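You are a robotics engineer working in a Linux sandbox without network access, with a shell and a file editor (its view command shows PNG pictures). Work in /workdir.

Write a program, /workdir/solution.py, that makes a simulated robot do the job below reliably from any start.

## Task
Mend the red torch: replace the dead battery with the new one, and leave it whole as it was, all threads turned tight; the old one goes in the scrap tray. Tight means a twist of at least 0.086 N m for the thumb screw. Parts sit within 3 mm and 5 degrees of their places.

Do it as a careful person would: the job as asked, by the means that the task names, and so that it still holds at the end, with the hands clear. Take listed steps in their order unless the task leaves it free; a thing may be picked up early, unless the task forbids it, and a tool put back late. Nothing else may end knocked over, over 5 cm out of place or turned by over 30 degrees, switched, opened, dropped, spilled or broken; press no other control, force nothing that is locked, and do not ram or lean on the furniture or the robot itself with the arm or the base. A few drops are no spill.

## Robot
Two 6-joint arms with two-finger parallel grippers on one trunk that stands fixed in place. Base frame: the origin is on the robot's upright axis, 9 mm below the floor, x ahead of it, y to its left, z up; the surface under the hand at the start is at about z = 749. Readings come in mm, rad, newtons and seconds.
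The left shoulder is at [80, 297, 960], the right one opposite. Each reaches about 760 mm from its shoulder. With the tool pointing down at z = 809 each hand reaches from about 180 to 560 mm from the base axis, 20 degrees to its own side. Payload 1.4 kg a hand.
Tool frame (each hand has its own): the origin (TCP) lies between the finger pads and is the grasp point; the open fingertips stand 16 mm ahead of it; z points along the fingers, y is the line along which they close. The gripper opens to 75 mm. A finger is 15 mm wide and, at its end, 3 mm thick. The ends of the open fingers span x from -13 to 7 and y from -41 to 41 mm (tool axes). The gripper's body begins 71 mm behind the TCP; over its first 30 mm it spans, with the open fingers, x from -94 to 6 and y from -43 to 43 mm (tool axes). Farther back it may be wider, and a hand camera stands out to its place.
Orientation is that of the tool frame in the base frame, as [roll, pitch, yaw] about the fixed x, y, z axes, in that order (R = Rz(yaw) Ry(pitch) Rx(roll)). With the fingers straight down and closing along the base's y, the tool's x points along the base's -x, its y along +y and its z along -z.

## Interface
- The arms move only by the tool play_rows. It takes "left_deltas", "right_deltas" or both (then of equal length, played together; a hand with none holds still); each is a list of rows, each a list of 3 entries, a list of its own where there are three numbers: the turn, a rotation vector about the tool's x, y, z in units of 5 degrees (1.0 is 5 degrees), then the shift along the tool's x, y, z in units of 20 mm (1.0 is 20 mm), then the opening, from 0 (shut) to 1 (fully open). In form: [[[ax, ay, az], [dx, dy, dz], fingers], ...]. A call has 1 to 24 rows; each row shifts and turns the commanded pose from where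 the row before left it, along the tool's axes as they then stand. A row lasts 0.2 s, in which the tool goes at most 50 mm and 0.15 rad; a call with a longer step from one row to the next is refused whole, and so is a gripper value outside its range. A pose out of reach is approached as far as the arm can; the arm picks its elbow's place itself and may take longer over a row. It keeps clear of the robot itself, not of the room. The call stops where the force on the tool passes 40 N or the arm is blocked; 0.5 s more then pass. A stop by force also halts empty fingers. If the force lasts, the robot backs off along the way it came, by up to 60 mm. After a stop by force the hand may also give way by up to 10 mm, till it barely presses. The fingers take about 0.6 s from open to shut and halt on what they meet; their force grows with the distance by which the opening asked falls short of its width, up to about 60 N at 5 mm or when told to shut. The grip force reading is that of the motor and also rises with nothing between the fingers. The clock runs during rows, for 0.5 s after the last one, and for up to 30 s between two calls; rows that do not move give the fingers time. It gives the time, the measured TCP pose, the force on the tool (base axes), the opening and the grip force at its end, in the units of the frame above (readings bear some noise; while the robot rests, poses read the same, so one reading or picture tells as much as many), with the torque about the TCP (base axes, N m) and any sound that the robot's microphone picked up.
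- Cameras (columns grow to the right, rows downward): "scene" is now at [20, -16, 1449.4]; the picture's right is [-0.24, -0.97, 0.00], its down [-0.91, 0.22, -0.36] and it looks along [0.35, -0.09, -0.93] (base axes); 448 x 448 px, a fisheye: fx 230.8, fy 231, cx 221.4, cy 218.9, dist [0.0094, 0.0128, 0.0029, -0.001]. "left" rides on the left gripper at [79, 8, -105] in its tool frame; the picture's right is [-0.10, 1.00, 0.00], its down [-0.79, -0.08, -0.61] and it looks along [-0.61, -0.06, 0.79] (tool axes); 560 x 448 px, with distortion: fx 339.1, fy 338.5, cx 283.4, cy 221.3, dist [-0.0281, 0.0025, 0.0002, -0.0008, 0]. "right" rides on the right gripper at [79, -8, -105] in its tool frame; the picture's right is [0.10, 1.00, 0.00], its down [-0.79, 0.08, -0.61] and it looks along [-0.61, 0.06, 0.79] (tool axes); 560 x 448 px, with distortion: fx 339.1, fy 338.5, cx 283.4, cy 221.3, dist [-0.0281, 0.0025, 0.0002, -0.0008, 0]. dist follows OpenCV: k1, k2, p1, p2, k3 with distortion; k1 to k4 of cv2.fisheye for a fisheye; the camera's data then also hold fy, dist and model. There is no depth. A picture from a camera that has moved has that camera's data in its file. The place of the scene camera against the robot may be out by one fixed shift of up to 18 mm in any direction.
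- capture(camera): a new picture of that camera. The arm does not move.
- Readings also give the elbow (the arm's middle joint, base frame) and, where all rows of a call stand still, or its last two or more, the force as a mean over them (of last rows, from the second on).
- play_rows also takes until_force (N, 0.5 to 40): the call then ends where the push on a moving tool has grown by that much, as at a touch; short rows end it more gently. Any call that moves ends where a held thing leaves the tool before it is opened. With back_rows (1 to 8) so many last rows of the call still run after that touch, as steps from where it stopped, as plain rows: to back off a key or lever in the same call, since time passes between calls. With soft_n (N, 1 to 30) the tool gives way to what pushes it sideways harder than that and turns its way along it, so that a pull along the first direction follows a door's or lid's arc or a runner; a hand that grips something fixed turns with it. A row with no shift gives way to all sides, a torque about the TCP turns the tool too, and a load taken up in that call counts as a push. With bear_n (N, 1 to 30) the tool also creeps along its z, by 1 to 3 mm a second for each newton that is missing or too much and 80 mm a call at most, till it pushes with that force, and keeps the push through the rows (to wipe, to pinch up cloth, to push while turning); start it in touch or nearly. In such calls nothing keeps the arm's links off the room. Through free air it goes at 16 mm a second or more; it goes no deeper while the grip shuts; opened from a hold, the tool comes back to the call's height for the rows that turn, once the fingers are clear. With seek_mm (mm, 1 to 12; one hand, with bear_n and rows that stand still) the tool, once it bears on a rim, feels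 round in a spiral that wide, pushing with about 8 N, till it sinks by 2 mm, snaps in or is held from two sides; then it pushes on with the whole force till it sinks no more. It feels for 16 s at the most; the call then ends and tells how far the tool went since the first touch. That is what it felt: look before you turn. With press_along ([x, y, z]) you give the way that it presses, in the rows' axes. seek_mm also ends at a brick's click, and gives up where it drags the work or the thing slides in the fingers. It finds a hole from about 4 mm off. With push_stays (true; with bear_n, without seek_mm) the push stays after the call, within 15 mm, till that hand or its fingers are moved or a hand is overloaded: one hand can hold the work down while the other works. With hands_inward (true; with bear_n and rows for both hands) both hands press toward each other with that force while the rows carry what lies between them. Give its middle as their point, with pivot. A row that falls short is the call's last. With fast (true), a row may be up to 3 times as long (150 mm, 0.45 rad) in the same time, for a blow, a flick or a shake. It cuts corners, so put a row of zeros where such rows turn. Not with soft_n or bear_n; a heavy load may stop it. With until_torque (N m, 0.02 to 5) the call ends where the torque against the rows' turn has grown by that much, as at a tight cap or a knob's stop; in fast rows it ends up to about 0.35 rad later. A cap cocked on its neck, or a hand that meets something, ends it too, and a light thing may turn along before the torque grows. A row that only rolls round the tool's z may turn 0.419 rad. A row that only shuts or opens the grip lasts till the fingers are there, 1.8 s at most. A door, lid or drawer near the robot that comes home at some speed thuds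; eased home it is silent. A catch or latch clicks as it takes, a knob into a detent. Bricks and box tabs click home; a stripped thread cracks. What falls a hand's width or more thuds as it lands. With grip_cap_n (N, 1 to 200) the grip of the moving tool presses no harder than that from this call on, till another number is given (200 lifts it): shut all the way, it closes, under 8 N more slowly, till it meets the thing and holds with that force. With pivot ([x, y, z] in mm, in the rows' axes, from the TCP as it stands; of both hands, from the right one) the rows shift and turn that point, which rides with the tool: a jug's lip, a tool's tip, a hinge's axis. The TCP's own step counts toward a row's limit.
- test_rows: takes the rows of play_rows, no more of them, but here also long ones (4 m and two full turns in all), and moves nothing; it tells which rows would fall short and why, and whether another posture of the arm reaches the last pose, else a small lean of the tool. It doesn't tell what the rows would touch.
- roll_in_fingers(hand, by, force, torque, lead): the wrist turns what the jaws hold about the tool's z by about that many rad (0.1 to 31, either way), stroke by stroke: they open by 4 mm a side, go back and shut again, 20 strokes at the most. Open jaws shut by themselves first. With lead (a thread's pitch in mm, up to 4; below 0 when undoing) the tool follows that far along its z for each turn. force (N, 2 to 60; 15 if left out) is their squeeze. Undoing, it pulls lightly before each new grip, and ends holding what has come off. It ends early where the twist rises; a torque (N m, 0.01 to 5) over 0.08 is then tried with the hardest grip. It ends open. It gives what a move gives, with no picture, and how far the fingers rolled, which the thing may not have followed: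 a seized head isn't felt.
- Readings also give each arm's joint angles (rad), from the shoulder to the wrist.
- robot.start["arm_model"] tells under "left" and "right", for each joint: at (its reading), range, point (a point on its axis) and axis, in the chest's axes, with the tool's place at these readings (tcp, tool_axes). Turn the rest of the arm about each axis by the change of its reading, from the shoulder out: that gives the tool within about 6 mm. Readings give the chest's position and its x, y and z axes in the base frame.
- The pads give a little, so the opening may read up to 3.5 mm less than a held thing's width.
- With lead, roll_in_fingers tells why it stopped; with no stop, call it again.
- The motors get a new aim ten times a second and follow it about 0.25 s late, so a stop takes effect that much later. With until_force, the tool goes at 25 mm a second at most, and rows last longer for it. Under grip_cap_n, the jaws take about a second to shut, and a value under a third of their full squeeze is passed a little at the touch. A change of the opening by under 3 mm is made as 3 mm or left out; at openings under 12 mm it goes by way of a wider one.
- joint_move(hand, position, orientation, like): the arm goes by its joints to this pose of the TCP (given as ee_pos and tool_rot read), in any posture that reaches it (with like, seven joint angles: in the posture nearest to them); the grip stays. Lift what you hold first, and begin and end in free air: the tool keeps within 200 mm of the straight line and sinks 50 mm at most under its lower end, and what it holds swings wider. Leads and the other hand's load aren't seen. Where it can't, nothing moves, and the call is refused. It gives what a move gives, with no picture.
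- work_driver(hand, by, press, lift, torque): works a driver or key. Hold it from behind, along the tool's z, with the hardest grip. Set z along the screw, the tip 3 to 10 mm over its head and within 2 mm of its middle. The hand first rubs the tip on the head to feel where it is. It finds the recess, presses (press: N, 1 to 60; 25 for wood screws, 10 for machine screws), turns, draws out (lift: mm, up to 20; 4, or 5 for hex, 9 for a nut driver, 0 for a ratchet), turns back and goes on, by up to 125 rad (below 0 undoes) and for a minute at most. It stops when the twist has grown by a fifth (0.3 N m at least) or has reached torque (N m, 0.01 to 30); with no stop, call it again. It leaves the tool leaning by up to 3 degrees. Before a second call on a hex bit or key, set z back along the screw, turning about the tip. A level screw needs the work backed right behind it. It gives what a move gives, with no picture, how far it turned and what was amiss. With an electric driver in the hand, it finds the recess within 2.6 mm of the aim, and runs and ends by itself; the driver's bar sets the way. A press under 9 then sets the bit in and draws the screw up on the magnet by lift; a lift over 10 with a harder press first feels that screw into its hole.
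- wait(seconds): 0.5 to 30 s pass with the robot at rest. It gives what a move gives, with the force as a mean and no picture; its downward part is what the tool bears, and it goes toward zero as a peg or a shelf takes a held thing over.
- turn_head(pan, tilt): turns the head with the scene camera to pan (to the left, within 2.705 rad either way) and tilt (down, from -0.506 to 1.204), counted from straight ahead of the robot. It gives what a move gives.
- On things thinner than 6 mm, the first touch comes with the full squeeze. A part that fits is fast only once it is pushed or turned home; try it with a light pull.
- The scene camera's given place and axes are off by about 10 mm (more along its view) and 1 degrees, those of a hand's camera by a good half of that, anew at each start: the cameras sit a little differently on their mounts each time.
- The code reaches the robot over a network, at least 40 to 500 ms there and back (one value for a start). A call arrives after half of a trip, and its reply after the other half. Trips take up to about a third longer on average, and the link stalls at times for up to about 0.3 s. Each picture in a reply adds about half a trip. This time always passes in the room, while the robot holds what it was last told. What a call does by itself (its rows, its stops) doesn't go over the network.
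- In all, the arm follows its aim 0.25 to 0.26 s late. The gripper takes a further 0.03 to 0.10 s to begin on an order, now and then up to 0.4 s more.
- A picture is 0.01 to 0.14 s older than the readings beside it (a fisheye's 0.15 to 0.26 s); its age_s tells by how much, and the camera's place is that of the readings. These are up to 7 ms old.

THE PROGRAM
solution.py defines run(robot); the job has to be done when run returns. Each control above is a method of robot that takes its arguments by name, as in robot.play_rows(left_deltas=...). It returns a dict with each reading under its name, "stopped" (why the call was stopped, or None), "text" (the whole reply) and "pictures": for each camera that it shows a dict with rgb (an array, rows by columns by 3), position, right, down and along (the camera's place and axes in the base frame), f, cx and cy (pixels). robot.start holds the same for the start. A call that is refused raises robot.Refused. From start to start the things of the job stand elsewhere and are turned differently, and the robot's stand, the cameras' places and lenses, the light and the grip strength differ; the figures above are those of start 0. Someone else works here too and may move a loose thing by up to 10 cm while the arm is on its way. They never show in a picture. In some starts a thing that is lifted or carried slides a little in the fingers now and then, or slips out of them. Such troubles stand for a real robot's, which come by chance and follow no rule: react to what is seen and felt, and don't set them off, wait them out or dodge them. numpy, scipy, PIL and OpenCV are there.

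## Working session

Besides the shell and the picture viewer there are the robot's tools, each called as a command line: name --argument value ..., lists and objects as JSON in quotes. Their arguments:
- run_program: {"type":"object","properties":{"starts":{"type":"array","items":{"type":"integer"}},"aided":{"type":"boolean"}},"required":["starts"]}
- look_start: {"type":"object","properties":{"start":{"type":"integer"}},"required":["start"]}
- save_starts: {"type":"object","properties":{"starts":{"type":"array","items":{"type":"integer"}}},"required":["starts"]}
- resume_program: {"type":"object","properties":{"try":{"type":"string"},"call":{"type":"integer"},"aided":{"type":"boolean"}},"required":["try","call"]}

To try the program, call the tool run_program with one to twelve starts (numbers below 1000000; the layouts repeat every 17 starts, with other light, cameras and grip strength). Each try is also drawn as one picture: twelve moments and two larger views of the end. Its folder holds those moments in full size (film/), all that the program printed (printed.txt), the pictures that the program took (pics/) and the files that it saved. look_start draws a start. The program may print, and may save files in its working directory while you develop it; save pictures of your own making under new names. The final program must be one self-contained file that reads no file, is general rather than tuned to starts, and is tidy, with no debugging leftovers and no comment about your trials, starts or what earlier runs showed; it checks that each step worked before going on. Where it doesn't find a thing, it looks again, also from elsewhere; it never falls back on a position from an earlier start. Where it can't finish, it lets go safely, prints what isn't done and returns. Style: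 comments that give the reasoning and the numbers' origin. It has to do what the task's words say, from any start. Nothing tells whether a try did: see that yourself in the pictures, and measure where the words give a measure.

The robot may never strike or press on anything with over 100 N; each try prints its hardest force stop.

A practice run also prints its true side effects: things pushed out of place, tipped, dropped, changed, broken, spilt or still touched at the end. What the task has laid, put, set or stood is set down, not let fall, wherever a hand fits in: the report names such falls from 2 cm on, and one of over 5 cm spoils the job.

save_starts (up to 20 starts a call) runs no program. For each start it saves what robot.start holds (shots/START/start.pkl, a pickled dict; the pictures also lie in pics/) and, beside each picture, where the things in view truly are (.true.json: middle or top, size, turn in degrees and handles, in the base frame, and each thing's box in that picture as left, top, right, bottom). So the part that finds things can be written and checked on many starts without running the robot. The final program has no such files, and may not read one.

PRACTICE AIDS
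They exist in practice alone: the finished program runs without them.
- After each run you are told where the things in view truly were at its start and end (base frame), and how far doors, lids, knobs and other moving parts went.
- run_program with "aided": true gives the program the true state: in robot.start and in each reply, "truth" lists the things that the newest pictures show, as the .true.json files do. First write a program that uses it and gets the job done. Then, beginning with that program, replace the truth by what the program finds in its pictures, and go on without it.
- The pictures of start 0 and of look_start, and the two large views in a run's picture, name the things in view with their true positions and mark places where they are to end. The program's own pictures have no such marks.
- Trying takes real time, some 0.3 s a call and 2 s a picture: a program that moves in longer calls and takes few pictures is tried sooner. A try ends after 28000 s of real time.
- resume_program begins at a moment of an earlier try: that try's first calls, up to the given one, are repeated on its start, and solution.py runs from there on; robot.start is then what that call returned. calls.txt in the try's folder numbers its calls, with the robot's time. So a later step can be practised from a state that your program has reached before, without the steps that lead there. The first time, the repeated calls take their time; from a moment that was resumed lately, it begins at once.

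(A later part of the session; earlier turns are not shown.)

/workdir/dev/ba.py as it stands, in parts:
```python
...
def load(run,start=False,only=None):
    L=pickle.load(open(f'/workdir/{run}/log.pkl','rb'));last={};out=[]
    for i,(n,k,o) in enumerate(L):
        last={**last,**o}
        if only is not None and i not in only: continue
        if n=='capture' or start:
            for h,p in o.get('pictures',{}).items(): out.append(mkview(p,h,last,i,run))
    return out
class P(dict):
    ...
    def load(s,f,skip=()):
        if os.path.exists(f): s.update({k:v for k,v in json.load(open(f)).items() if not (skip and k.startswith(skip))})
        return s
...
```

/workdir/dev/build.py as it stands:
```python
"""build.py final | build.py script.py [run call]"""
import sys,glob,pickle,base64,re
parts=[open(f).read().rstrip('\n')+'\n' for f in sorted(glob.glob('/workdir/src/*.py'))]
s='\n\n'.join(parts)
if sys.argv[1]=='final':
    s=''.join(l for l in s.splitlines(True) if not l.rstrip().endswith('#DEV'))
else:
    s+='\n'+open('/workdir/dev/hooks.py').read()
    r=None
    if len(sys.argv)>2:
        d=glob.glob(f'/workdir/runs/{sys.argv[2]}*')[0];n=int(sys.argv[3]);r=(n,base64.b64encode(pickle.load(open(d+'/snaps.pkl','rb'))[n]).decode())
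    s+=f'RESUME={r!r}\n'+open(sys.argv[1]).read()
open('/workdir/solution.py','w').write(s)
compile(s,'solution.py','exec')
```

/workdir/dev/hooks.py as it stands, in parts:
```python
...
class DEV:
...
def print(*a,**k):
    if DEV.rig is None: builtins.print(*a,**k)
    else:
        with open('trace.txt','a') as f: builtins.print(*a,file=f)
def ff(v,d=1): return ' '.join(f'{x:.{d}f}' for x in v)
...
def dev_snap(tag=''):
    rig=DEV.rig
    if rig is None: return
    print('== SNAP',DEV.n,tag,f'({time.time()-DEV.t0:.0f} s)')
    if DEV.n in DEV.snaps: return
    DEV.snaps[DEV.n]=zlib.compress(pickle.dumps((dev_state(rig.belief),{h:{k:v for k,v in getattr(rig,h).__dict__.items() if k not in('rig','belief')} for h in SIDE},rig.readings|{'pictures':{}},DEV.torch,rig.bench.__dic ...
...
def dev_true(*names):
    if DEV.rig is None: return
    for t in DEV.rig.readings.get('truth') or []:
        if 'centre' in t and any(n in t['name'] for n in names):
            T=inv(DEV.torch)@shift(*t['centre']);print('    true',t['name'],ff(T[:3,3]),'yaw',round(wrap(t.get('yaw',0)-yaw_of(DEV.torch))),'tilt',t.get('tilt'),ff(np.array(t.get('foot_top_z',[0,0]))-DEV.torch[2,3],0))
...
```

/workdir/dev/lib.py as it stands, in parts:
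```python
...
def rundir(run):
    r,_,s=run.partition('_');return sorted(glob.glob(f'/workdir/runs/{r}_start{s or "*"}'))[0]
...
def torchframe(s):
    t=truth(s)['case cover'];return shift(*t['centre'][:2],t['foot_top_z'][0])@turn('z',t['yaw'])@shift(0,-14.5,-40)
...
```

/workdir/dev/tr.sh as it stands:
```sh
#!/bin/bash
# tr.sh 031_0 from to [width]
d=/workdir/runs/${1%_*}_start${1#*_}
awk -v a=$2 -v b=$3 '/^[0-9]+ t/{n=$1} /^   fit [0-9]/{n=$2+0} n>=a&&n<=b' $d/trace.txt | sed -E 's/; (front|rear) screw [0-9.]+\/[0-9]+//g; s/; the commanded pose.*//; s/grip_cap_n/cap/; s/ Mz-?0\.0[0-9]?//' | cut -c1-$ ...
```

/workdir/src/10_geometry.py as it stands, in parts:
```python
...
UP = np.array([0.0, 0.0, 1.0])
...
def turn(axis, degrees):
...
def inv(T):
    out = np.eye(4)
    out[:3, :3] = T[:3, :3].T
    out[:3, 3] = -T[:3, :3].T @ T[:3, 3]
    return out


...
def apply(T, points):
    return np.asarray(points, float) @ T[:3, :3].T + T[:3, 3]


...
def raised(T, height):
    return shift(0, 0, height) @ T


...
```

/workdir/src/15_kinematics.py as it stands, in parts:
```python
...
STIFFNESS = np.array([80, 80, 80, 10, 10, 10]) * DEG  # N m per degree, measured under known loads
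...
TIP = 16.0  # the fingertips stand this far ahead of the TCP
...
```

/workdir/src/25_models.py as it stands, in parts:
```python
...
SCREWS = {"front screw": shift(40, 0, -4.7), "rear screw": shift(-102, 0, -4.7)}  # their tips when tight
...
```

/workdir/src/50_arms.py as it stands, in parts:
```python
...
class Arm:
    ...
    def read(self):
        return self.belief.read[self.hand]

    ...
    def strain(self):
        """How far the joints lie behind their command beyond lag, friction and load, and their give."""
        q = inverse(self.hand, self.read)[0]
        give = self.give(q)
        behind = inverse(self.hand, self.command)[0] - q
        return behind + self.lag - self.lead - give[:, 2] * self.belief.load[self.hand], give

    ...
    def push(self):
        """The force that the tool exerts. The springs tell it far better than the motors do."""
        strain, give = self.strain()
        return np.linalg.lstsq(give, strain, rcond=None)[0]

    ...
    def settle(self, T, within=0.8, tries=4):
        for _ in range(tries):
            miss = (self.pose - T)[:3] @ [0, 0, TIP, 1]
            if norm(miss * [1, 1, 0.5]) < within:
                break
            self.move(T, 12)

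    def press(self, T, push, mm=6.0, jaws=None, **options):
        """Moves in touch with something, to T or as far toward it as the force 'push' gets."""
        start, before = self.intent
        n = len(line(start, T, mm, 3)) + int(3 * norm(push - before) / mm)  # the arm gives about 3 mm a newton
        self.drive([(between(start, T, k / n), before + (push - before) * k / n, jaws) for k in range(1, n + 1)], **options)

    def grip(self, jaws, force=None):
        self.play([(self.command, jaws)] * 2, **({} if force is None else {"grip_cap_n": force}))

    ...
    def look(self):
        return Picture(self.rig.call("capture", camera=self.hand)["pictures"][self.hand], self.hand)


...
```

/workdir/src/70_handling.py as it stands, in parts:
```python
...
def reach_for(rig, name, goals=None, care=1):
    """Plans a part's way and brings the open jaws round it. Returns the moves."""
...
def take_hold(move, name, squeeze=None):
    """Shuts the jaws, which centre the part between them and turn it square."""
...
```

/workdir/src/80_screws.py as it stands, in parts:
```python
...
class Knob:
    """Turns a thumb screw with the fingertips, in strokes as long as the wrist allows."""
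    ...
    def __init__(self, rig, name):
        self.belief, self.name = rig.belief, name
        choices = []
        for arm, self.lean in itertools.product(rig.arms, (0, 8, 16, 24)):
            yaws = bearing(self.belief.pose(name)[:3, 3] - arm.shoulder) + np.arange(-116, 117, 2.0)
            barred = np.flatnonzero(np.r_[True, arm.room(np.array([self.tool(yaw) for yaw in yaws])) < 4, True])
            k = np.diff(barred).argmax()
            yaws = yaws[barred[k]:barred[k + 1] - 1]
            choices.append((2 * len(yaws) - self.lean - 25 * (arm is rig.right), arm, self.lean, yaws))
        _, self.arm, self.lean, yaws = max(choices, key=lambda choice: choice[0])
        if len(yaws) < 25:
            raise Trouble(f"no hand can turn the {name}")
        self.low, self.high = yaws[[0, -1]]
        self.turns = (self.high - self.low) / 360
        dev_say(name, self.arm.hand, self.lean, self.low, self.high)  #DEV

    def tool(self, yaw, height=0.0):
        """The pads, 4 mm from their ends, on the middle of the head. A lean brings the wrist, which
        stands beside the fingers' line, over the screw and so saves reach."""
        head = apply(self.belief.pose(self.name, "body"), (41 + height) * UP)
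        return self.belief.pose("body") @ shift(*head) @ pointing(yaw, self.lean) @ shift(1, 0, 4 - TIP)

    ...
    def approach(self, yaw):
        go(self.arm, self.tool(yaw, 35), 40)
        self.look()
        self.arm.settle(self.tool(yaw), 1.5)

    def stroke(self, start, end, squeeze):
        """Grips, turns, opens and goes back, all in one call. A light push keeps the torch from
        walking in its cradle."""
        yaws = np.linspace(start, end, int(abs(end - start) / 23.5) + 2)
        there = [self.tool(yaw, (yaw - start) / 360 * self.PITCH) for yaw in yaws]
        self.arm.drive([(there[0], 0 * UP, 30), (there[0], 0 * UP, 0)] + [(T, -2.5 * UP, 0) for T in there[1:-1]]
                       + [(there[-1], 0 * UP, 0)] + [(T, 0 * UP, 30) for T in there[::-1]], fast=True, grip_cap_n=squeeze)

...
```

```bash
cd /workdir && dev/tr.sh 035_10 154 200 150
```

```text
154 t363 L2  tip[-99.8 -0.9 99.1] r[-69.6 0.6 0.1] push[-0.3 -0.2 0.2] o29.9 g0 
155 t364 L3  tip[-100.8 0.2 109.0] r[-70.0 0.8 -0.6] push[0.1 0.1 0.2] o40.1 g0 
   fit 156l 0.84 z1.9 cradle 0.92/162 [-0.0 0.0 1.1 -0.0 -0.1 0.1]; body 0.87/119; cover 0.88/207; clip 0.55/91
157 t366 L3  tip[-102.8 0.4 76.6] r[-69.6 0.9 -0.5] push[0.1 0.1 -0.3] o40.1 g0 
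158 t373 L23 fast=True cap=20 tip[-101.7 0.4 73.9] r[-69.7 1.1 -0.6] push[0.1 0.0 0.4] o30.3 g0 
159 t375 L2 cap=15 tip[-101.8 0.8 74.7] r[-69.6 1.2 -0.2] push[-0.2 0.0 0.4] o17.0 g14 
   fit 160l 0.80 z2.0 cradle 0.89/185 [-0.3 0.9 -0.1 0.1 0.0 0.1]; body 0.76/107; cover 0.88/167; clip 0.48/80
161 t378 L5  tip[-101.1 -1.3 75.4] r[-58.6 2.0 -1.0] push[-0.3 -0.2 3.0] Mz-0.11 o17.0 g15 
   fit 162l 0.85 z1.7 cradle 0.84/246 [-0.1 -0.9 0.1 -0.1 0.1 -0.1]; body 0.92/101; cover 0.87/183; clip 0.63/79
   > visual rise 0.47
    true thumb screw -101.1 -0.0 63.0 yaw -6 tilt 0 40 85
    true thumb screw 40.7 0.2 62.0 yaw -168 tilt 0 40 85
163 t381 L5  tip[-100.5 -0.9 75.9] r[-46.3 1.3 -0.9] push[-0.1 -0.1 0.9] Mz-0.1 o17.0 g14 
164 t382 L2  tip[-102.1 0.1 75.9] r[-46.2 1.0 -1.0] push[0.1 -0.2 1.0] o29.9 g0 
    true thumb screw -101.1 -0.0 62.0 yaw -6 tilt 0 40 85
    true thumb screw 40.7 0.2 62.0 yaw -168 tilt 0 40 85
   fit 165l 0.84 z1.4 cradle 0.73/240 [0.3 0.5 0.3 0.0 -0.1 0.1]; body 0.82/97; cover 0.87/160; clip 0.99/70
   > front screw right 0 -7.84 224.16
166 t385 L2  tip[-102.8 0.4 101.2] r[-46.1 1.0 -1.1] push[0.0 0.0 -0.1] o29.9 g0 
167 t390 L24  tip[-325.8 -45.4 216.9] r[56.8 12.8 2.7] push[-0.1 -0.1 -0.1] o74.5 g0 
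168 t392 L5  tip[-347.7 -66.1 225.8] r[74.1 15.3 0.2] push[0.1 -0.1 -0.5] o74.5 g0 
169 t397 R17  tip[41.1 0.4 109.4] r[-7.4 -0.1 -1.5] push[0.0 0.1 0.1] o39.1 g0 
   fit 170r 0.93 z1.7 cradle 0.93/76 [-0.3 -0.4 -0.3 -0.0 -0.1 0.1]; body 0.91/33; cover 0.94/310; clip 0.96/29
171 t399 R3  tip[39.4 0.7 75.9] r[-7.4 0.1 -0.6] push[-0.2 0.2 -0.4] o39.1 g0 
172 t406 R23 fast=True cap=20 tip[40.1 1.2 74.9] r[-7.6 -0.0 -0.3] push[0.0 -0.2 0.2] o30.3 g0 
173 t408 R2 cap=15 tip[39.7 0.7 77.2] r[-7.6 -0.0 -0.2] push[-0.2 -0.1 -0.7] o17.0 g14 
   fit 174r 0.90 z0.9 cradle 0.88/95 [-0.1 0.0 0.2 -0.0 0.0 0.1]; body 0.82/49; cover 0.92/392; clip 0.85/49
175 t411 R4  tip[40.3 0.1 80.7] r[4.3 0.5 -0.6] push[0.2 -0.2 2.4] o17.0 g14 
   fit 176r 0.79 z1.5 cradle 0.93/67 [-0.2 -0.5 -0.5 -0.1 0.0 0.1]; body 1.00/44; cover 0.76/299; clip 0.96/78
   > visual rise 4.56
    true thumb screw -101.1 -0.0 62.0 yaw -6 tilt 0 40 85
    true thumb screw 39.7 0.3 66.0 yaw -166 tilt 0 44 89
177 t413 R5  tip[41.0 -0.6 80.2] r[16.4 0.2 -0.2] push[-0.2 -0.2 0.3] o17.0 g14 
178 t415 R2  tip[40.1 -0.5 80.5] r[16.5 -0.0 -0.2] push[-0.0 -0.1 0.2] o29.9 g0 
    true thumb screw -102.2 -0.9 62.0 yaw -7 tilt 0 40 85
    true thumb screw 39.6 -0.7 62.0 yaw 53 tilt 0 40 85
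   fit 179r 0.90 z1.3 cradle 0.96/54 [0.2 0.2 0.1 -0.0 -0.0 0.1]; body 0.99/71; cover 0.87/265; clip 0.94/106
== SNAP 179 a (102 s)
   > plan cover ('right', (180, 0, 0), (0, 0), 29, '-180 -110 0')
180 t417 R1  tip[39.0 -0.4 100.1] r[16.6 0.1 -0.0] push[0.0 -0.1 0.2] o29.9 g0 
181 t423 R23  tip[-0.8 -0.8 112.6] r[179.8 0.0 0.4] push[0.0 0.1 0.2] o75.1 g0 
   fit 182r 0.87 z1.5 cradle 0.83/142 [-0.2 -0.3 -0.2 -0.1 0.1 0.1]; body 0.90/40; cover 0.94/213; clip 0.96/48
183 t425 R2  tip[0.0 0.3 85.7] r[179.8 0.1 0.1] push[0.1 -0.1 -0.2] o75.1 g0 
   fit 184r 0.84 z2.5 cradle 0.77/109 [1.1 0.2 -0.3 -0.0 -0.0 -0.1]; body 0.97/38; cover 0.90/276; clip 0.94/29
185 t427 R4  tip[1.7 -0.7 46.7] r[179.5 -0.1 -0.2] push[-0.0 -0.3 -0.2] o75.1 g0 
186 t429 R1  tip[0.9 -1.0 45.9] r[179.9 -0.2 0.3] push[-0.1 0.0 -0.2] o75.1 g0 
187 t431 R2 cap=30 tip[0.1 -0.7 45.2] r[-180.0 -0.2 0.6] push[-0.1 0.3 -0.2] o55.8 g31 
== SNAP 187 b (113 s)
188 t432 R2  tip[0.8 -2.2 48.5] r[179.9 -0.2 1.1] push[-0.1 -0.1 1.4] o55.8 g30 
    true case cover -0.1 13.5 64.0 yaw 0 tilt 0 44 83
    true torch body -0.1 13.5 38.0 yaw 0 tilt 2 1 76
189 t433 R2  tip[-0.5 -3.0 49.4] r[-180.0 -0.2 1.1] push[-0.2 -0.3 2.5] o55.8 g31 
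    true case cover -0.1 13.5 64.0 yaw 0 tilt 1 44 84
    true torch body -0.1 13.5 39.0 yaw 0 tilt 2 1 77
190 t435 R2  tip[0.7 -2.9 51.1] r[179.8 -0.4 1.4] push[-0.5 -0.2 3.2] o55.8 g30 
    true case cover -0.1 13.5 66.0 yaw 0 tilt 1 46 87
    true torch body -0.1 13.5 41.0 yaw 0 tilt 2 3 79
191 t436 R2  tip[1.5 -3.3 53.3] r[179.8 -0.5 1.6] push[-0.6 -0.2 3.8] o55.8 g30 
    true case cover 0.8 12.4 68.0 yaw 0 tilt 1 47 89
    true torch body 0.8 12.4 43.0 yaw 0 tilt 2 5 81
192 t437 R2  tip[1.8 -6.5 58.6] r[180.0 -0.8 2.2] push[-0.7 0.3 3.6] o55.8 g30 
    true case cover 1.5 9.3 74.0 yaw 0 tilt 2 51 96
    true torch body 2.5 9.2 48.0 yaw 0 tilt 1 10 86
193 t439 R2  tip[2.7 -5.7 64.5] r[180.0 -0.8 2.2] push[-0.8 0.3 3.3] o55.8 g31 
    true case cover 1.6 10.3 79.0 yaw 0 tilt 2 57 102
    true torch body 2.6 10.2 54.0 yaw 0 tilt 1 16 92
== SNAP 194 end (129 s)
```

```bash
cd /workdir/dev && cat > scr.py <<'EOF'
from lib import *
run=sys.argv[1];L=pickle.load(open(rundir(run)+'/log.pkl','rb'));T=torchframe(int(run.split('_')[1])%17);last={}
for n,k,o in L:
    s=''
    for t in o.get('truth') or []:
        if 'screw' in t['name'] and 'centre' in t:
            p=apply(inv(T),t['centre']);w='rear' if p[0]<-30 else 'front';key=(t['foot_top_z'][0],t['yaw'])
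            if last.get(w)!=key: s+=f" {w} z{t['foot_top_z'][0]-T[2,3]:.0f} yaw{t['yaw']:.0f} t{t['tilt']}"
            last[w]=key
    if s: print(o.get('n'),s,end=' |')
EOF
python3 scr.py 035_10; python3 - <<'EOF'
import pickle
L=pickle.load(open('/workdir/runs/035_start10/log.pkl','rb'))
for n,k,o in L:
    if o.get('n') in (158,172): print(o['text'][:200].replace('\n',' | '), [r[2] for r in list(k.values())[0]])
EOF
```

```text
None  rear z40 yaw-91 t0 front z40 yaw108 t0 |158  rear z40 yaw-90 t0 |172  front z40 yaw109 t0 |175  front z44 yaw110 t0 |177  front z43 yaw123 t0 |178  rear z40 yaw-91 t0 front z40 yaw-31 t0 |189  rear z41 yaw-91 t2 front z41 yaw-31 t2 |190  rear z43 yaw-91 t2 front z43 yaw-31 t2 |191  rear z44 yaw-91 t2 front z45 yaw-31 t2 |192  rear z49 yaw-91 t1 front z51 yaw-31 t1 |193  rear z55 yaw-91 t1 front z57 yaw-31 t1 |clock: 373.1 | left_ee_pos: [429.8, 15.4, 832.6] | left_tool_rot: [-3.098, 0.024, 0.419] | left_wrist_force: [3.1, -3.9, -1.0] | left_moment: [-0.02, 0.03, 0.07] | left_opening: 30.3 | left_grip_force: 0.0 | left_j [0.4, 0.0, 0.0, 0.0, 0.0, 0.0, 0.0, 0.0, 0.0, 0.0, 0.0, 0.0, 0.4, 0.4, 0.4, 0.4, 0.4, 0.4, 0.4, 0.4, 0.4, 0.4, 0.4]
clock: 405.7 | left_ee_pos: [329.0, 253.9, 980.5] | left_tool_rot: [3.119, 0.237, 2.927] | left_wrist_force: [1.7, -1.0, 1.0] | left_moment: [-0.02, 0.0, -0.01] | left_opening: 74.5 | left_grip_force: 0.0 | left_jo [0.4, 0.0, 0.0, 0.0, 0.0, 0.0, 0.0, 0.0, 0.0, 0.0, 0.0, 0.0, 0.4, 0.4, 0.4, 0.4, 0.4, 0.4, 0.4, 0.4, 0.4, 0.4, 0.4]
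```

```bash
cd /workdir && cat > dev/x.py <<'EOF'
def main(rig,b,L,R):
    for n in SCREWS:
        k=Knob(rig,n);k.approach(k.low)
        for i in range(12):
            k.stroke(k.low,k.high,60 if i==0 else 20)
            if i%2: k.look()
    dev_snap('a')
    move = reach_for(rig, "cover")[0]
    arm = move.arm
    take_hold(move, "cover");dev_snap('b')
    T=arm.pose
    for h in (8,12,16,20,25,30): arm.press(raised(T, h), 0 * UP, 4);dev_true('body','cover')
    arm.look()
EOF
python3 dev/build.py dev/x.py 031_start10 21
```

```text
(no output)
```

resume_program --try "runs/031_start10" --call 21 --aided true

```text
start 10: the program ran to its end; ended at 264 s after 63 calls; force stops 0; side effects: wt cover is still touched; picture: runs/036_start10/film.png
truly, at the start (base frame, mm): new battery middle [633.0, -301.0, 755.0], turned -145.0 degrees; case cover middle [451.0, -87.0, 800.0], turned -84.0 degrees; grip clip middle [495.0, -46.0, 784.0], turned -84.0 degrees; thumb screw middle [426.0, 13.0, 799.0], turned -84.0 degrees; scrap tray top [333.0, -297.0, 744.0], turned -84.0 degrees; scrap tray middle [333.0, -297.0, 753.0], turned -84.0 degrees; brown mailer right outer wall middle [311.0, 355.0, 742.0], turned to -0.0 degrees (shut 90.0, open 0.0); brown mailer middle [299.0, 469.0, 742.0], turned -84.0 degrees; brown mailer right wall top middle [314.0, 320.0, 742.0], turned to -0.0 degrees (shut 90.0, open 0.0); brown mailer right front ear middle [228.0, 359.0, 742.0], turned to -0.0 degrees (shut 90.0, open 0.0); brown mailer right back ear middle [391.0, 376.0, 742.0], turned to 0.0 degrees (shut 90.0, open 0.0); brown mailer front wall middle [217.0, 460.0, 742.0], turned to 0.0 degrees (shut 90.0, open 0.0); brown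 mailer right inner wall middle [318.0, 286.0, 742.0], turned to -0.0 degrees (shut 90.0, open 0.0); brown mailer back wall middle [382.0, 478.0, 742.0], turned to -0.0 degrees (shut 90.0, open 0.0); brown mailer right lid wing middle [472.0, 392.0, 742.0], turned to 0.0 degrees (shut 90.0, open 0.0); brown mailer lid middle [462.0, 486.0, 742.0], turned to -0.0 degrees (shut 90.0, open 0.0)
truly, at the end (base frame, mm): case cover middle [449.0, -89.0, 820.0], turned -84.0 degrees; grip clip middle [491.0, -47.0, 802.0], turned -84.0 degrees; thumb screw middle [422.0, 11.0, 819.0], turned 68.0 degrees; thumb screw middle [438.0, -130.0, 820.0], turned 50.0 degrees; scrap tray top [333.0, -297.0, 744.0], turned -84.0 degrees; torch body middle [448.0, -88.0, 795.0], turned -84.0 degrees; scrap tray middle [333.0, -297.0, 753.0], turned -84.0 degrees; brown mailer right inner wall middle [318.0, 286.0, 742.0], turned to -0.0 degrees (shut 90.0, open 0.0); brown mailer right wall top middle [314.0, 320.0, 742.0], turned to -0.0 degrees (shut 90.0, open 0.0); brown mailer right outer wall middle [311.0, 355.0, 742.0], turned to -0.0 degrees (shut 90.0, open 0.0); leaflet middle [694.0, 6.0, 873.0], turned -89.0 degrees; brown mailer right back ear middle [391.0, 376.0, 742.0], turned to 0.0 degrees (shut 90.0, open 0.0); brown mailer right front ear middle [228.0, 359.0, 742.0], turned to -0.0 degrees (shut 90.0, open 0.0); brown mailer right lid wing middle [472.0, 392.0, 742.0], turned to 0.0 degrees (shut 90.0, open 0.0); brown mailer middle [299.0, 469.0, 742.0], turned -84.0 degrees; brown mailer back wall middle [382.0, 478.0, 742.0], turned to -0.0 degrees (shut 90.0, open 0.0)
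truly, parts that move: brown mailer right outer wall turns from 90 (shut) to 0 (open) degrees: -0 at the start, -0 to -0 on the way, -0 at the end; brown mailer right wall top turns from 90 (shut) to 0 (open) degrees: -0 at the start, -0 to -0 on the way, -0 at the end; brown mailer right front ear turns from 90 (shut) to 0 (open) degrees: -0 at the start, -0 to -0 on the way, -0 at the end; brown mailer right back ear turns from 90 (shut) to 0 (open) degrees: 0 at the start, 0 to 0 on the way, 0 at the end; brown mailer front wall turns from 90 (shut) to 0 (open) degrees: 0 at the start, 0 to 0 on the way, 0 at the end; brown mailer right inner wall turns from 90 (shut) to 0 (open) degrees: -0 at the start, -0 to -0 on the way, -0 at the end; brown mailer back wall turns from 90 (shut) to 0 (open) degrees: -0 at the start, -0 to -0 on the way, -0 at the end; brown mailer right lid wing turns from 90 (shut) to 0 (open) degrees: 0 at the start, 0 to 0 on the way, 0 at the end
```

```bash
cd /workdir && (cd dev; python3 scr.py 036_10); echo; tail -24 runs/036_start10/trace.txt | cut -c1-150
```

```text
None  front z36 yaw-84 t0 |25  front z37 yaw134 t0 |26  front z37 yaw-5 t0 |28  front z38 yaw-140 t0 |29  front z38 yaw79 t0 |31  front z39 yaw-63 t0 |32  front z39 yaw158 t0 |34  front z39 yaw16 t0 |35  front z40 yaw-124 t0 |37  front z40 yaw102 t0 |38  front z40 yaw-43 t0 |40  front z40 yaw-173 t0 |41  front z40 yaw49 t0 |47  rear z36 yaw-84 t0 |49  rear z37 yaw138 t0 |50  rear z37 yaw3 t0 |52  rear z38 yaw-134 t0 |53  rear z38 yaw82 t0 |55  rear z39 yaw-56 t0 |56  rear z39 yaw168 t0 |58  rear z39 yaw33 t0 |59  rear z40 yaw-103 t0 front z40 yaw50 t0 |61  rear z40 yaw74 t0 |62  rear z40 yaw72 t0 |64  rear z40 yaw69 t0 |65  rear z40 yaw68 t0 |78  rear z40 yaw69 t2 |79  rear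 z40 yaw68 t2 front z41 yaw50 t2 |80  rear z42 yaw68 t2 front z43 yaw50 t2 |81  rear z45 yaw68 t2 front z46 yaw50 t1 |82  rear z49 yaw68 t1 front z51 yaw50 t1 |83  rear z56 yaw68 t2 front z57 yaw50 t1 |
74 t251 R4  tip[1.4 -0.7 43.6] r[-179.6 0.3 1.0] push[0.0 -0.3 0.9] Mz-0.02 o75.1 g0 
75 t252 R1  tip[0.6 -1.2 43.8] r[-179.4 0.2 1.2] push[0.0 -0.1 0.6] Mz-0.01 o75.1 g0 
76 t253 R1  tip[1.0 0.3 45.3] r[-179.5 0.2 1.1] push[0.0 -0.0 0.0] Mz-0.01 o75.1 g0 
77 t255 R2 grip_cap_n=30 tip[1.2 0.1 44.1] r[-179.8 0.1 1.3] push[-0.1 0.1 0.4] Mz-0.04 o55.8 g30 
== SNAP 77 b (280 s)
78 t257 R2  tip[1.7 -1.3 47.9] r[-179.8 0.1 1.8] push[-0.1 0.1 1.1] Mz-0.06 o55.8 g31 
    true case cover 0.0 14.5 64.0 yaw 0 tilt 0 44 83
    true torch body 0.0 14.5 38.0 yaw 0 tilt 2 1 76
79 t258 R2  tip[1.3 -2.1 48.1] r[-179.8 0.0 2.0] push[-0.3 -0.0 2.4] Mz-0.01 o55.8 g30 
    true case cover 0.0 14.5 64.0 yaw 0 tilt 1 44 84
    true torch body 0.0 14.5 39.0 yaw 0 tilt 2 1 77
80 t259 R1  tip[2.0 -2.1 50.3] r[-179.8 -0.1 2.1] push[-0.5 -0.0 3.0] Mz-0.03 o55.8 g30 
    true case cover -0.1 13.5 66.0 yaw 0 tilt 1 46 87
    true torch body -0.1 13.5 41.0 yaw 0 tilt 2 3 79
81 t260 R2  tip[2.4 -3.3 53.8] r[-179.9 -0.3 2.4] push[-0.6 0.2 3.1] Mz-0.05 o55.8 g30 
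    true case cover 0.8 12.4 69.0 yaw 0 tilt 1 48 91
    true torch body 0.8 12.4 44.0 yaw 0 tilt 2 6 82
82 t262 R2  tip[2.8 -3.9 58.1] r[-179.8 -0.5 2.7] push[-0.8 0.4 3.2] Mz-0.01 o55.8 g31 
    true case cover 1.8 12.3 74.0 yaw 0 tilt 2 52 96
    true torch body 1.7 11.3 48.0 yaw 0 tilt 1 10 86
83 t263 R2  tip[3.0 -3.8 64.4] r[-179.8 -0.4 2.6] push[-0.7 0.3 2.9] Mz-0.02 o55.8 g30 
    true case cover 1.8 12.3 80.0 yaw 0 tilt 1 58 101
    true torch body 0.7 11.4 55.0 yaw 0 tilt 2 17 93
== SNAP 84 end (299 s)
```

```bash
cd /workdir && grep SNAP runs/036_start10/trace.txt; cat > dev/x.py <<'EOF'
def tr():
    for t in DEV.rig.readings.get('truth') or []:
        if 'centre' in t and 'screw' in t['name'] and apply(inv(DEV.torch),t['centre'])[0]<-30: print('      rear',t['foot_top_z'][0]-DEV.torch[2,3],t['yaw'],t['tilt'],'twist',ff(DEV.rig.left.strain()[0][5:]*STIFFNESS[5],2))
def main(rig,b,L,R):
    k=Knob(rig,'rear screw');L.settle(k.tool(k.low),1);L.grip(0,20);tr()
    T=L.pose
    for a in (3,6,10,15,25,40,60): L.press(T@turn('z',-a),0*UP);tr()
    for a in (70,80,100): L.press(T@turn('z',-a),1.3*UP);tr()
    L.grip(0,60)
    for a in (103,106,110,120): L.press(T@turn('z',-a),1.3*UP);tr()
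    for a in (130,140): L.press(T@turn('z',-a),4*UP);tr()
    L.look()
EOF
python3 dev/build.py dev/x.py 036_start10 66
```

```text
== SNAP 66 a (264 s)
== SNAP 77 b (280 s)
== SNAP 84 end (299 s)
```

resume_program --try "runs/036_start10" --call 66 --aided true

```text
start 10: the program ran to its end; ended at 263 s after 18 calls; force stops 0; side effects: wt cover is still touched; picture: runs/037_start10/film.png
truly, at the start (base frame, mm): new battery middle [633.0, -301.0, 755.0], turned -145.0 degrees; case cover middle [451.0, -87.0, 800.0], turned -84.0 degrees; grip clip middle [495.0, -46.0, 784.0], turned -84.0 degrees; thumb screw middle [426.0, 13.0, 799.0], turned -84.0 degrees; scrap tray top [333.0, -297.0, 744.0], turned -84.0 degrees; scrap tray middle [333.0, -297.0, 753.0], turned -84.0 degrees; brown mailer right outer wall middle [311.0, 355.0, 742.0], turned to -0.0 degrees (shut 90.0, open 0.0); brown mailer middle [299.0, 469.0, 742.0], turned -84.0 degrees; brown mailer right wall top middle [314.0, 320.0, 742.0], turned to -0.0 degrees (shut 90.0, open 0.0); brown mailer right front ear middle [228.0, 359.0, 742.0], turned to -0.0 degrees (shut 90.0, open 0.0); brown mailer right back ear middle [391.0, 376.0, 742.0], turned to 0.0 degrees (shut 90.0, open 0.0); brown mailer front wall middle [217.0, 460.0, 742.0], turned to 0.0 degrees (shut 90.0, open 0.0); brown mailer right inner wall middle [318.0, 286.0, 742.0], turned to -0.0 degrees (shut 90.0, open 0.0); brown mailer back wall middle [382.0, 478.0, 742.0], turned to -0.0 degrees (shut 90.0, open 0.0); brown mailer right lid wing middle [472.0, 392.0, 742.0], turned to 0.0 degrees (shut 90.0, open 0.0); brown mailer lid middle [462.0, 486.0, 742.0], turned to -0.0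 degrees (shut 90.0, open 0.0)
truly, at the end (base frame, mm): new battery middle [633.0, -301.0, 755.0], turned -145.0 degrees; case cover middle [451.0, -87.0, 800.0], turned -84.0 degrees; grip clip middle [494.0, -46.0, 784.0], turned -84.0 degrees; thumb screw middle [426.0, 13.0, 802.0], turned 66.0 degrees; thumb screw middle [440.0, -128.0, 802.0], turned 48.0 degrees; scrap tray top [333.0, -297.0, 744.0], turned -84.0 degrees; torch body middle [451.0, -87.0, 777.0], turned -84.0 degrees; scrap tray middle [333.0, -297.0, 753.0], turned -84.0 degrees; leaflet middle [694.0, 6.0, 873.0], turned -89.0 degrees; brown mailer right outer wall middle [311.0, 355.0, 742.0], turned to -0.0 degrees (shut 90.0, open 0.0); brown mailer right back ear middle [391.0, 376.0, 742.0], turned to 0.0 degrees (shut 90.0, open 0.0); brown mailer right lid wing middle [472.0, 392.0, 742.0], turned to 0.0 degrees (shut 90.0, open 0.0)
truly, parts that move: brown mailer right outer wall turns from 90 (shut) to 0 (open) degrees: -0 at the start, -0 to -0 on the way, -0 at the end; brown mailer right wall top turns from 90 (shut) to 0 (open) degrees: -0 at the start, -0 to -0 on the way, -0 at the end; brown mailer right front ear turns from 90 (shut) to 0 (open) degrees: -0 at the start, -0 to -0 on the way, -0 at the end; brown mailer right back ear turns from 90 (shut) to 0 (open) degrees: 0 at the start, 0 to 0 on the way, 0 at the end; brown mailer front wall turns from 90 (shut) to 0 (open) degrees: 0 at the start, 0 to 0 on the way, 0 at the end; brown mailer right inner wall turns from 90 (shut) to 0 (open) degrees: -0 at the start, -0 to -0 on the way, -0 at the end; brown mailer back wall turns from 90 (shut) to 0 (open) degrees: -0 at the start, -0 to -0 on the way, -0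 at the end; brown mailer right lid wing turns from 90 (shut) to 0 (open) degrees: 0 at the start, 0 to 0 on the way, 0 at the end
FAILED Trouble('the left arm stopped: stopped in row 3 (left hand): the held thing left the tool; the commanded pose is now the measured one')
```

```bash
cd /workdir && cut -c1-150 runs/037_start10/trace.txt
```

```text
   > rear screw left 8 -65.88 162.12
67 t234 L2  tip[-101.9 1.2 75.3] r[-65.4 10.1 -1.4] push[0.2 0.2 -0.3] Mz0.06 o30.6 g0 
68 t236 L2 grip_cap_n=20 tip[-102.6 -0.1 72.3] r[-65.2 10.2 -1.8] push[0.2 0.1 0.8] Mz0.02 o17.0 g20 
      rear 40.0 68.0 0 twist -0.00
69 t238 L2  tip[-102.2 -0.1 72.0] r[-62.2 10.1 -2.1] push[-0.1 -0.1 0.2] Mz-0.02 o17.0 g20 
      rear 40.0 71.0 0 twist -0.01
70 t239 L2  tip[-101.4 0.3 72.4] r[-59.4 9.9 -2.7] push[-0.0 -0.1 -0.0] Mz-0.06 o17.0 g20 
      rear 40.0 74.0 1 twist 0.03
71 t241 L2  tip[-101.7 0.6 72.4] r[-55.6 9.8 -3.5] push[0.0 0.1 -0.2] Mz-0.07 o17.0 g20 
      rear 40.0 77.0 1 twist 0.09
72 t242 L2  tip[-101.2 -0.4 72.6] r[-50.8 9.5 -4.2] push[-0.1 -0.0 -0.1] Mz-0.11 o17.0 g20 
      rear 40.0 77.0 1 twist 0.12
73 t244 L4  tip[-102.1 -0.2 72.5] r[-40.6 8.6 -5.9] push[-0.1 0.0 -0.1] Mz-0.21 o17.3 g21 
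      rear 40.0 78.0 1 twist 0.11
74 t246 L5  tip[-101.3 0.2 72.8] r[-26.1 6.7 -8.0] push[0.3 0.2 -0.4] Mz-0.19 o17.3 g21 
      rear 40.0 78.0 1 twist 0.18
75 t248 L7  tip[-101.3 0.1 75.5] r[-5.6 3.7 -9.1] push[0.4 0.1 -1.2] Mz-0.14 o17.3 g22 
      rear 40.0 77.0 1 twist 0.04
76 t250 L4  tip[-101.8 -0.1 73.0] r[4.4 2.4 -9.2] push[2.1 1.8 -2.4] Mz-0.17 o17.3 g23 
      rear 41.0 77.0 2 twist 0.01
77 t252 L4  tip[-100.1 0.5 74.6] r[14.1 2.0 -8.5] push[1.4 0.9 -2.9] Mz-0.15 o17.3 g22 
      rear 40.0 77.0 2 twist 0.02
78 t254 L7  tip[-97.1 3.7 67.8] r[33.8 0.6 -8.5] push[1.3 0.7 -3.2] Mz-0.14 o17.3 g23 
      rear 40.0 77.0 1 twist 0.04
79 t256 L2 grip_cap_n=60 tip[-98.4 2.6 71.3] r[33.9 0.7 -8.5] push[0.8 0.3 -2.9] Mz-0.07 o17.0 g51 
80 t257 L1  tip[-98.4 3.0 75.3] r[36.0 1.0 -8.5] push[0.2 -0.5 -2.8] Mz-0.21 o17.0 g51 
      rear 40.0 77.0 2 twist 0.19
81 t258 L1  tip[-98.6 3.6 75.3] r[38.7 0.7 -8.2] push[0.4 -0.7 -2.8] Mz-0.25 o17.0 g51 
      rear 41.0 77.0 3 twist 0.23
82 t259 L2  tip[-98.5 5.4 74.8] r[42.6 0.5 -8.1] push[0.6 -0.8 -3.1] Mz-0.3 o16.7 g51 
      rear 41.0 77.0 4 twist 0.25
83 t261 L4  tip[-97.6 8.6 70.4] r[53.5 -0.9 -7.4] push[1.3 -0.6 -3.3] Mz-0.16 o16.0 g51 
      rear 41.0 77.0 4 twist 0.08
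84 t263 L5  tip[-92.1 10.0 68.3] r[59.2 -0.8 -8.8] push[0.6 -0.8 0.4] Mz-0.01 o0.0 g38 {'stopped': 'stopped in row 3 (left hand): the held thing left 
 main(rig,rig.belief,rig.left,rig.right)
    ~~~~^^^^^^^^^^^^^^^^^^^^^^^^^^^^^^^^^^^
  File "solution.py", line 1706, in main
    for a in (130,140): L.press(T@turn('z',-a),4*UP);tr()
                        ~~~~~~~^^^^^^^^^^^^^^^^^^^^^
  File "solution.py", line 1021, in press
    self.drive([(between(start, T, k / n), before + (push - before) * k / n, jaws) for k in range(1, n + 1)], **options)
    ~~~~~~~~~~^^^^^^^^^^^^^^^^^^^^^^^^^^^^^^^^^^^^^^^^^^^^^^^^^^^^^^^^^^^^^^^^^^^^^^^^^^^^^^^^^^^^^^^^^^^^^^^^^^^^^^^^^^
  File "solution.py", line 1000, in drive
    self.play(steps, **options)
    ~~~~~~~~~^^^^^^^^^^^^^^^^^^
  File "solution.py", line 988, in play
    raise Trouble(f"the {self.hand} arm stopped: {reply['stopped'] or 'out of reach'}")
<run_path>.Trouble: the left arm stopped: stopped in row 3 (left hand): the held thing left the tool; the commanded pose is now the measured one

== SNAP 84 end (276 s)
```

```bash
cd /workdir && sed -i 's/itertools.product(rig.arms, (0, 8, 16, 24))/itertools.product(rig.arms, LEANS)/' src/80_screws.py && cat > dev/x.py <<'EOF'
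LEANS=(0,)
def tr(tag):
    s='';L=DEV.rig.left
    for t in DEV.rig.readings.get('truth') or []:
        if 'centre' in t and 'screw' in t['name'] and apply(inv(DEV.torch),t['centre'])[0]<-30: s+=f" rear z{t['foot_top_z'][0]-DEV.torch[2,3]:.0f} yaw{t['yaw']:.0f} t{t['tilt']}"
        if t['name']=='case cover': s+=f" cover {ff(np.array(t['foot_top_z'])-DEV.torch[2,3],0)} t{t['tilt']}"
    print(DEV.n,tag,f'z{apply(L.pose,TIP*UP)[2]:.1f} push{L.push[2]:.1f} twist',ff(L.strain()[0][5:]*STIFFNESS[5],2),s,DEV.rig.sounds)
def main(rig,b,L,R):
    DEV.verbose=False
    k=Knob(rig,'rear screw');L.settle(k.tool(k.low),1);L.grip(0,20);tr('grip')
    def to(a,h): L.press(k.tool(k.low+a,h),0*UP);tr((a,h))
    to(8,0);to(16,0)
    for h in (3,6,9,12,15): to(16,h)
    to(26,15)
    for h in (9,5,2,0,-3): to(26,h)
    to(36,-3);to(46,-3);to(26,-3);to(6,-3);to(26,-3);to(46,-3);to(66,-3)
    for h in (3,6,9,12,15): to(66,h)
    to(76,15);to(76,4);L.grip(30);tr('drop');to(0,0);L.grip(0,20);tr('grip');to(10,0);to(20,0)
    for h in (3,6,9,12,15): to(20,h)
EOF
python3 dev/build.py dev/x.py 036_start10 66
```

```text
(no output)
```

resume_program --try "runs/036_start10" --call 66 --aided true

```text
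start 10: the program ran to its end; ended at 298 s after 42 calls; force stops 0; side effects: wt screw0 is still touched; picture: runs/038_start10/film.png
truly, at the start (base frame, mm): new battery middle [633.0, -301.0, 755.0], turned -145.0 degrees; case cover middle [451.0, -87.0, 800.0], turned -84.0 degrees; grip clip middle [495.0, -46.0, 784.0], turned -84.0 degrees; thumb screw middle [426.0, 13.0, 799.0], turned -84.0 degrees; scrap tray top [333.0, -297.0, 744.0], turned -84.0 degrees; scrap tray middle [333.0, -297.0, 753.0], turned -84.0 degrees; brown mailer right outer wall middle [311.0, 355.0, 742.0], turned to -0.0 degrees (shut 90.0, open 0.0); brown mailer middle [299.0, 469.0, 742.0], turned -84.0 degrees; brown mailer right wall top middle [314.0, 320.0, 742.0], turned to -0.0 degrees (shut 90.0, open 0.0); brown mailer right front ear middle [228.0, 359.0, 742.0], turned to -0.0 degrees (shut 90.0, open 0.0); brown mailer right back ear middle [391.0, 376.0, 742.0], turned to 0.0 degrees (shut 90.0, open 0.0); brown mailer front wall middle [217.0, 460.0, 742.0], turned to 0.0 degrees (shut 90.0, open 0.0); brown mailer right inner wall middle [318.0, 286.0, 742.0], turned to -0.0 degrees (shut 90.0, open 0.0); brown mailer back wall middle [382.0, 478.0, 742.0], turned to -0.0 degrees (shut 90.0, open 0.0); brown mailer right lid wing middle [472.0, 392.0, 742.0], turned to 0.0 degrees (shut 90.0, open 0.0); brown mailer lid middle [462.0, 486.0, 742.0], turned to -0.0 degrees (shut 90.0, open 0.0)
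truly, at the end (base frame, mm): new battery middle [633.0, -301.0, 755.0], turned -145.0 degrees; case cover middle [451.0, -86.0, 800.0], turned -84.0 degrees; grip clip middle [494.0, -46.0, 784.0], turned -84.0 degrees; thumb screw middle [425.0, 13.0, 816.0], turned 123.0 degrees; thumb screw middle [441.0, -128.0, 802.0], turned 46.0 degrees; scrap tray top [333.0, -297.0, 744.0], turned -84.0 degrees; torch body middle [451.0, -87.0, 777.0], turned -84.0 degrees; scrap tray middle [333.0, -297.0, 753.0], turned -84.0 degrees; leaflet middle [694.0, 6.0, 873.0], turned -89.0 degrees; brown mailer right inner wall middle [318.0, 286.0, 742.0], turned to -0.0 degrees (shut 90.0, open 0.0)
truly, parts that move: brown mailer right outer wall turns from 90 (shut) to 0 (open) degrees: -0 at the start, -0 to -0 on the way, -0 at the end; brown mailer right wall top turns from 90 (shut) to 0 (open) degrees: -0 at the start, -0 to -0 on the way, -0 at the end; brown mailer right front ear turns from 90 (shut) to 0 (open) degrees: -0 at the start, -0 to -0 on the way, -0 at the end; brown mailer right back ear turns from 90 (shut) to 0 (open) degrees: 0 at the start, 0 to 0 on the way, 0 at the end; brown mailer front wall turns from 90 (shut) to 0 (open) degrees: 0 at the start, 0 to 0 on the way, 0 at the end; brown mailer right inner wall turns from 90 (shut) to 0 (open) degrees: -0 at the start, -0 to -0 on the way, -0 at the end; brown mailer back wall turns from 90 (shut) to 0 (open) degrees: -0 at the start, -0 to -0 on the way, -0 at the end; brown mailer right lid wing turns from 90 (shut) to 0 (open) degrees: 0 at the start, 0 to 0 on the way, 0 at the end
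```

```bash
cd /workdir && cut -c1-150 runs/038_start10/trace.txt
```

```text
   > rear screw left 0 -69.88 22.12
70 grip z71.1 push1.2 twist -0.02  cover 40 80 t0 rear z40 yaw68 t0 []
71 (8, 0) z71.3 push1.1 twist -0.01  cover 40 80 t0 rear z40 yaw76 t0 []
72 (16, 0) z71.9 push0.8 twist 0.08  cover 40 80 t0 rear z40 yaw77 t0 []
73 (16, 3) z72.0 push1.9 twist 0.06  cover 40 80 t0 rear z41 yaw77 t0 []
74 (16, 6) z74.0 push2.1 twist 0.05  cover 40 79 t0 rear z42 yaw77 t1 []
75 (16, 9) z79.4 push1.5 twist 0.03  cover 40 80 t0 rear z47 yaw77 t1 []
76 (16, 12) z83.4 push1.0 twist 0.00  cover 40 80 t0 rear z52 yaw78 t1 []
77 (16, 15) z86.9 push0.8 twist -0.00  cover 40 80 t0 rear z55 yaw78 t1 []
78 (26, 15) z88.1 push0.4 twist -0.05  cover 40 80 t0 rear z56 yaw88 t1 []
79 (26, 9) z85.8 push-0.8 twist -0.04  cover 40 80 t0 rear z54 yaw88 t1 []
80 (26, 5) z80.9 push-0.4 twist -0.04  cover 40 80 t0 rear z49 yaw88 t1 []
81 (26, 2) z75.6 push0.2 twist -0.04  cover 40 80 t0 rear z44 yaw88 t1 []
82 (26, 0) z75.8 push-0.4 twist -0.01  cover 40 80 t0 rear z44 yaw88 t1 []
83 (26, -3) z71.4 push0.0 twist -0.01  cover 40 80 t0 rear z40 yaw88 t0 []
84 (36, -3) z71.3 push0.1 twist 0.14  cover 40 80 t0 rear z40 yaw88 t0 []
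85 (46, -3) z71.3 push0.1 twist 0.06  cover 40 80 t0 rear z40 yaw88 t0 []
86 (26, -3) z71.8 push0.2 twist 0.01  cover 40 80 t0 rear z40 yaw68 t0 []
87 (6, -3) z71.6 push0.0 twist 0.00  cover 40 80 t0 rear z40 yaw48 t0 []
88 (26, -3) z71.3 push0.1 twist 0.02  cover 40 80 t0 rear z40 yaw67 t0 []
89 (46, -3) z70.9 push0.3 twist -0.01  cover 40 80 t0 rear z40 yaw87 t0 []
90 (66, -3) z70.9 push0.5 twist -0.00  cover 40 80 t0 rear z40 yaw107 t0 []
91 (66, 3) z77.2 push0.1 twist -0.05  cover 40 80 t0 rear z45 yaw108 t1 []
92 (66, 6) z81.0 push-0.3 twist -0.03  cover 40 80 t0 rear z49 yaw108 t1 []
93 (66, 9) z81.1 push1.0 twist -0.03  cover 40 80 t0 rear z49 yaw108 t0 []
94 (66, 12) z83.3 push1.2 twist -0.03  cover 40 80 t0 rear z52 yaw108 t0 []
95 (66, 15) z89.9 push-0.5 twist -0.04  cover 40 80 t0 rear z58 yaw108 t1 []
96 (76, 15) z90.2 push-0.1 twist -0.03  cover 40 79 t0 rear z58 yaw117 t1 []
97 (76, 4) z76.7 push0.7 twist -0.03  cover 40 80 t0 rear z45 yaw117 t1 []
98 drop z76.2 push0.9 twist -0.02  cover 40 80 t0 rear z40 yaw120 t0 []
100 (0, 0) z72.4 push0.8 twist 0.00  cover 40 80 t0 rear z40 yaw120 t0 []
101 grip z73.4 push0.4 twist 0.02  cover 40 80 t0 rear z40 yaw120 t0 []
102 (10, 0) z73.1 push0.5 twist 0.13  cover 40 80 t0 rear z40 yaw123 t0 []
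103 (20, 0) z73.5 push0.3 twist 0.11  cover 40 80 t0 rear z40 yaw123 t0 []
104 (20, 3) z73.9 push1.2 twist 0.10  cover 40 80 t0 rear z40 yaw123 t0 []
105 (20, 6) z75.5 push1.7 twist 0.08  cover 40 81 t1 rear z42 yaw123 t1 []
106 (20, 9) z77.0 push2.1 twist 0.08  cover 40 80 t0 rear z43 yaw123 t1 []
107 (20, 12) z84.4 push0.6 twist -0.01  cover 40 80 t0 rear z51 yaw123 t1 []
108 (20, 15) z88.0 push0.4 twist -0.01  cover 40 80 t0 rear z54 yaw123 t1 []
== SNAP 108 end (80 s)
```

```bash
cd /workdir && python3 - <<'EOF'
s=open('dev/x.py').read()
s=s[:s.index('def main')]+'''def main(rig,b,L,R):
    DEV.verbose=False
    k=Knob(rig,'rear screw');L.settle(k.tool(k.low+45),1);L.grip(0,20);tr('grip')
    def to(a,h): L.press(k.tool(k.low+a,h),0*UP);tr((a,h))
    to(35,0);to(65,0);to(40,0);to(75,0);to(25,0);to(85,0);to(65,0);to(90,0)
    L.grip(30);tr('open');DEV.verbose=True
    move = reach_for(rig, "cover")[0]
    arm = move.arm
    take_hold(move, "cover");dev_snap('b')
    T=arm.pose
    for h in (8,12,16,20,25,30): arm.press(raised(T, h), 0 * UP, 4);dev_true('body','cover')
    arm.look()
'''
open('dev/x.py','w').write(s)
EOF
python3 dev/build.py dev/x.py 036_start10 66
```

```text
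(no output)
```

resume_program --try "runs/036_start10" --call 66 --aided true

```text
start 10: the program ran to its end; ended at 292 s after 28 calls; force stops 0; side effects: wt cover is still touched; picture: runs/039_start10/film.png
truly, at the start (base frame, mm): new battery middle [633.0, -301.0, 755.0], turned -145.0 degrees; case cover middle [451.0, -87.0, 800.0], turned -84.0 degrees; grip clip middle [495.0, -46.0, 784.0], turned -84.0 degrees; thumb screw middle [426.0, 13.0, 799.0], turned -84.0 degrees; scrap tray top [333.0, -297.0, 744.0], turned -84.0 degrees; scrap tray middle [333.0, -297.0, 753.0], turned -84.0 degrees; brown mailer right outer wall middle [311.0, 355.0, 742.0], turned to -0.0 degrees (shut 90.0, open 0.0); brown mailer middle [299.0, 469.0, 742.0], turned -84.0 degrees; brown mailer right wall top middle [314.0, 320.0, 742.0], turned to -0.0 degrees (shut 90.0, open 0.0); brown mailer right front ear middle [228.0, 359.0, 742.0], turned to -0.0 degrees (shut 90.0, open 0.0); brown mailer right back ear middle [391.0, 376.0, 742.0], turned to 0.0 degrees (shut 90.0, open 0.0); brown mailer front wall middle [217.0, 460.0, 742.0], turned to 0.0 degrees (shut 90.0, open 0.0); brown mailer right inner wall middle [318.0, 286.0, 742.0], turned to -0.0 degrees (shut 90.0, open 0.0); brown mailer back wall middle [382.0, 478.0, 742.0], turned to -0.0 degrees (shut 90.0, open 0.0); brown mailer right lid wing middle [472.0, 392.0, 742.0], turned to 0.0 degrees (shut 90.0, open 0.0); brown mailer lid middle [462.0, 486.0, 742.0], turned to -0.0 degrees (shut 90.0, open 0.0)
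truly, at the end (base frame, mm): case cover middle [448.0, -89.0, 818.0], turned -84.0 degrees; grip clip middle [490.0, -48.0, 800.0], turned -84.0 degrees; thumb screw middle [421.0, 11.0, 817.0], turned 93.0 degrees; thumb screw middle [437.0, -130.0, 818.0], turned 45.0 degrees; scrap tray top [333.0, -297.0, 744.0], turned -84.0 degrees; torch body middle [447.0, -89.0, 793.0], turned -84.0 degrees; scrap tray middle [333.0, -297.0, 753.0], turned -84.0 degrees; brown mailer right inner wall middle [318.0, 286.0, 742.0], turned to -0.0 degrees (shut 90.0, open 0.0); brown mailer right wall top middle [314.0, 320.0, 742.0], turned to -0.0 degrees (shut 90.0, open 0.0); brown mailer right outer wall middle [311.0, 355.0, 742.0], turned to -0.0 degrees (shut 90.0, open 0.0); leaflet middle [694.0, 6.0, 873.0], turned -89.0 degrees; brown mailer right back ear middle [391.0, 376.0, 742.0], turned to 0.0 degrees (shut 90.0, open 0.0); brown mailer right front ear middle [228.0, 359.0, 742.0], turned to -0.0 degrees (shut 90.0, open 0.0); brown mailer right lid wing middle [472.0, 392.0, 742.0], turned to 0.0 degrees (shut 90.0, open 0.0); brown mailer middle [299.0, 469.0, 742.0], turned -84.0 degrees; brown mailer back wall middle [382.0, 478.0, 742.0], turned to -0.0 degrees (shut 90.0, open 0.0)
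truly, parts that move: brown mailer right outer wall turns from 90 (shut) to 0 (open) degrees: -0 at the start, -0 to -0 on the way, -0 at the end; brown mailer right wall top turns from 90 (shut) to 0 (open) degrees: -0 at the start, -0 to -0 on the way, -0 at the end; brown mailer right front ear turns from 90 (shut) to 0 (open) degrees: -0 at the start, -0 to -0 on the way, -0 at the end; brown mailer right back ear turns from 90 (shut) to 0 (open) degrees: 0 at the start, 0 to 0 on the way, 0 at the end; brown mailer front wall turns from 90 (shut) to 0 (open) degrees: 0 at the start, 0 to 0 on the way, 0 at the end; brown mailer right inner wall turns from 90 (shut) to 0 (open) degrees: -0 at the start, -0 to -0 on the way, -0 at the end; brown mailer back wall turns from 90 (shut) to 0 (open) degrees: -0 at the start, -0 to -0 on the way, -0 at the end; brown mailer right lid wing turns from 90 (shut) to 0 (open) degrees: 0 at the start, 0 to 0 on the way, 0 at the end
```

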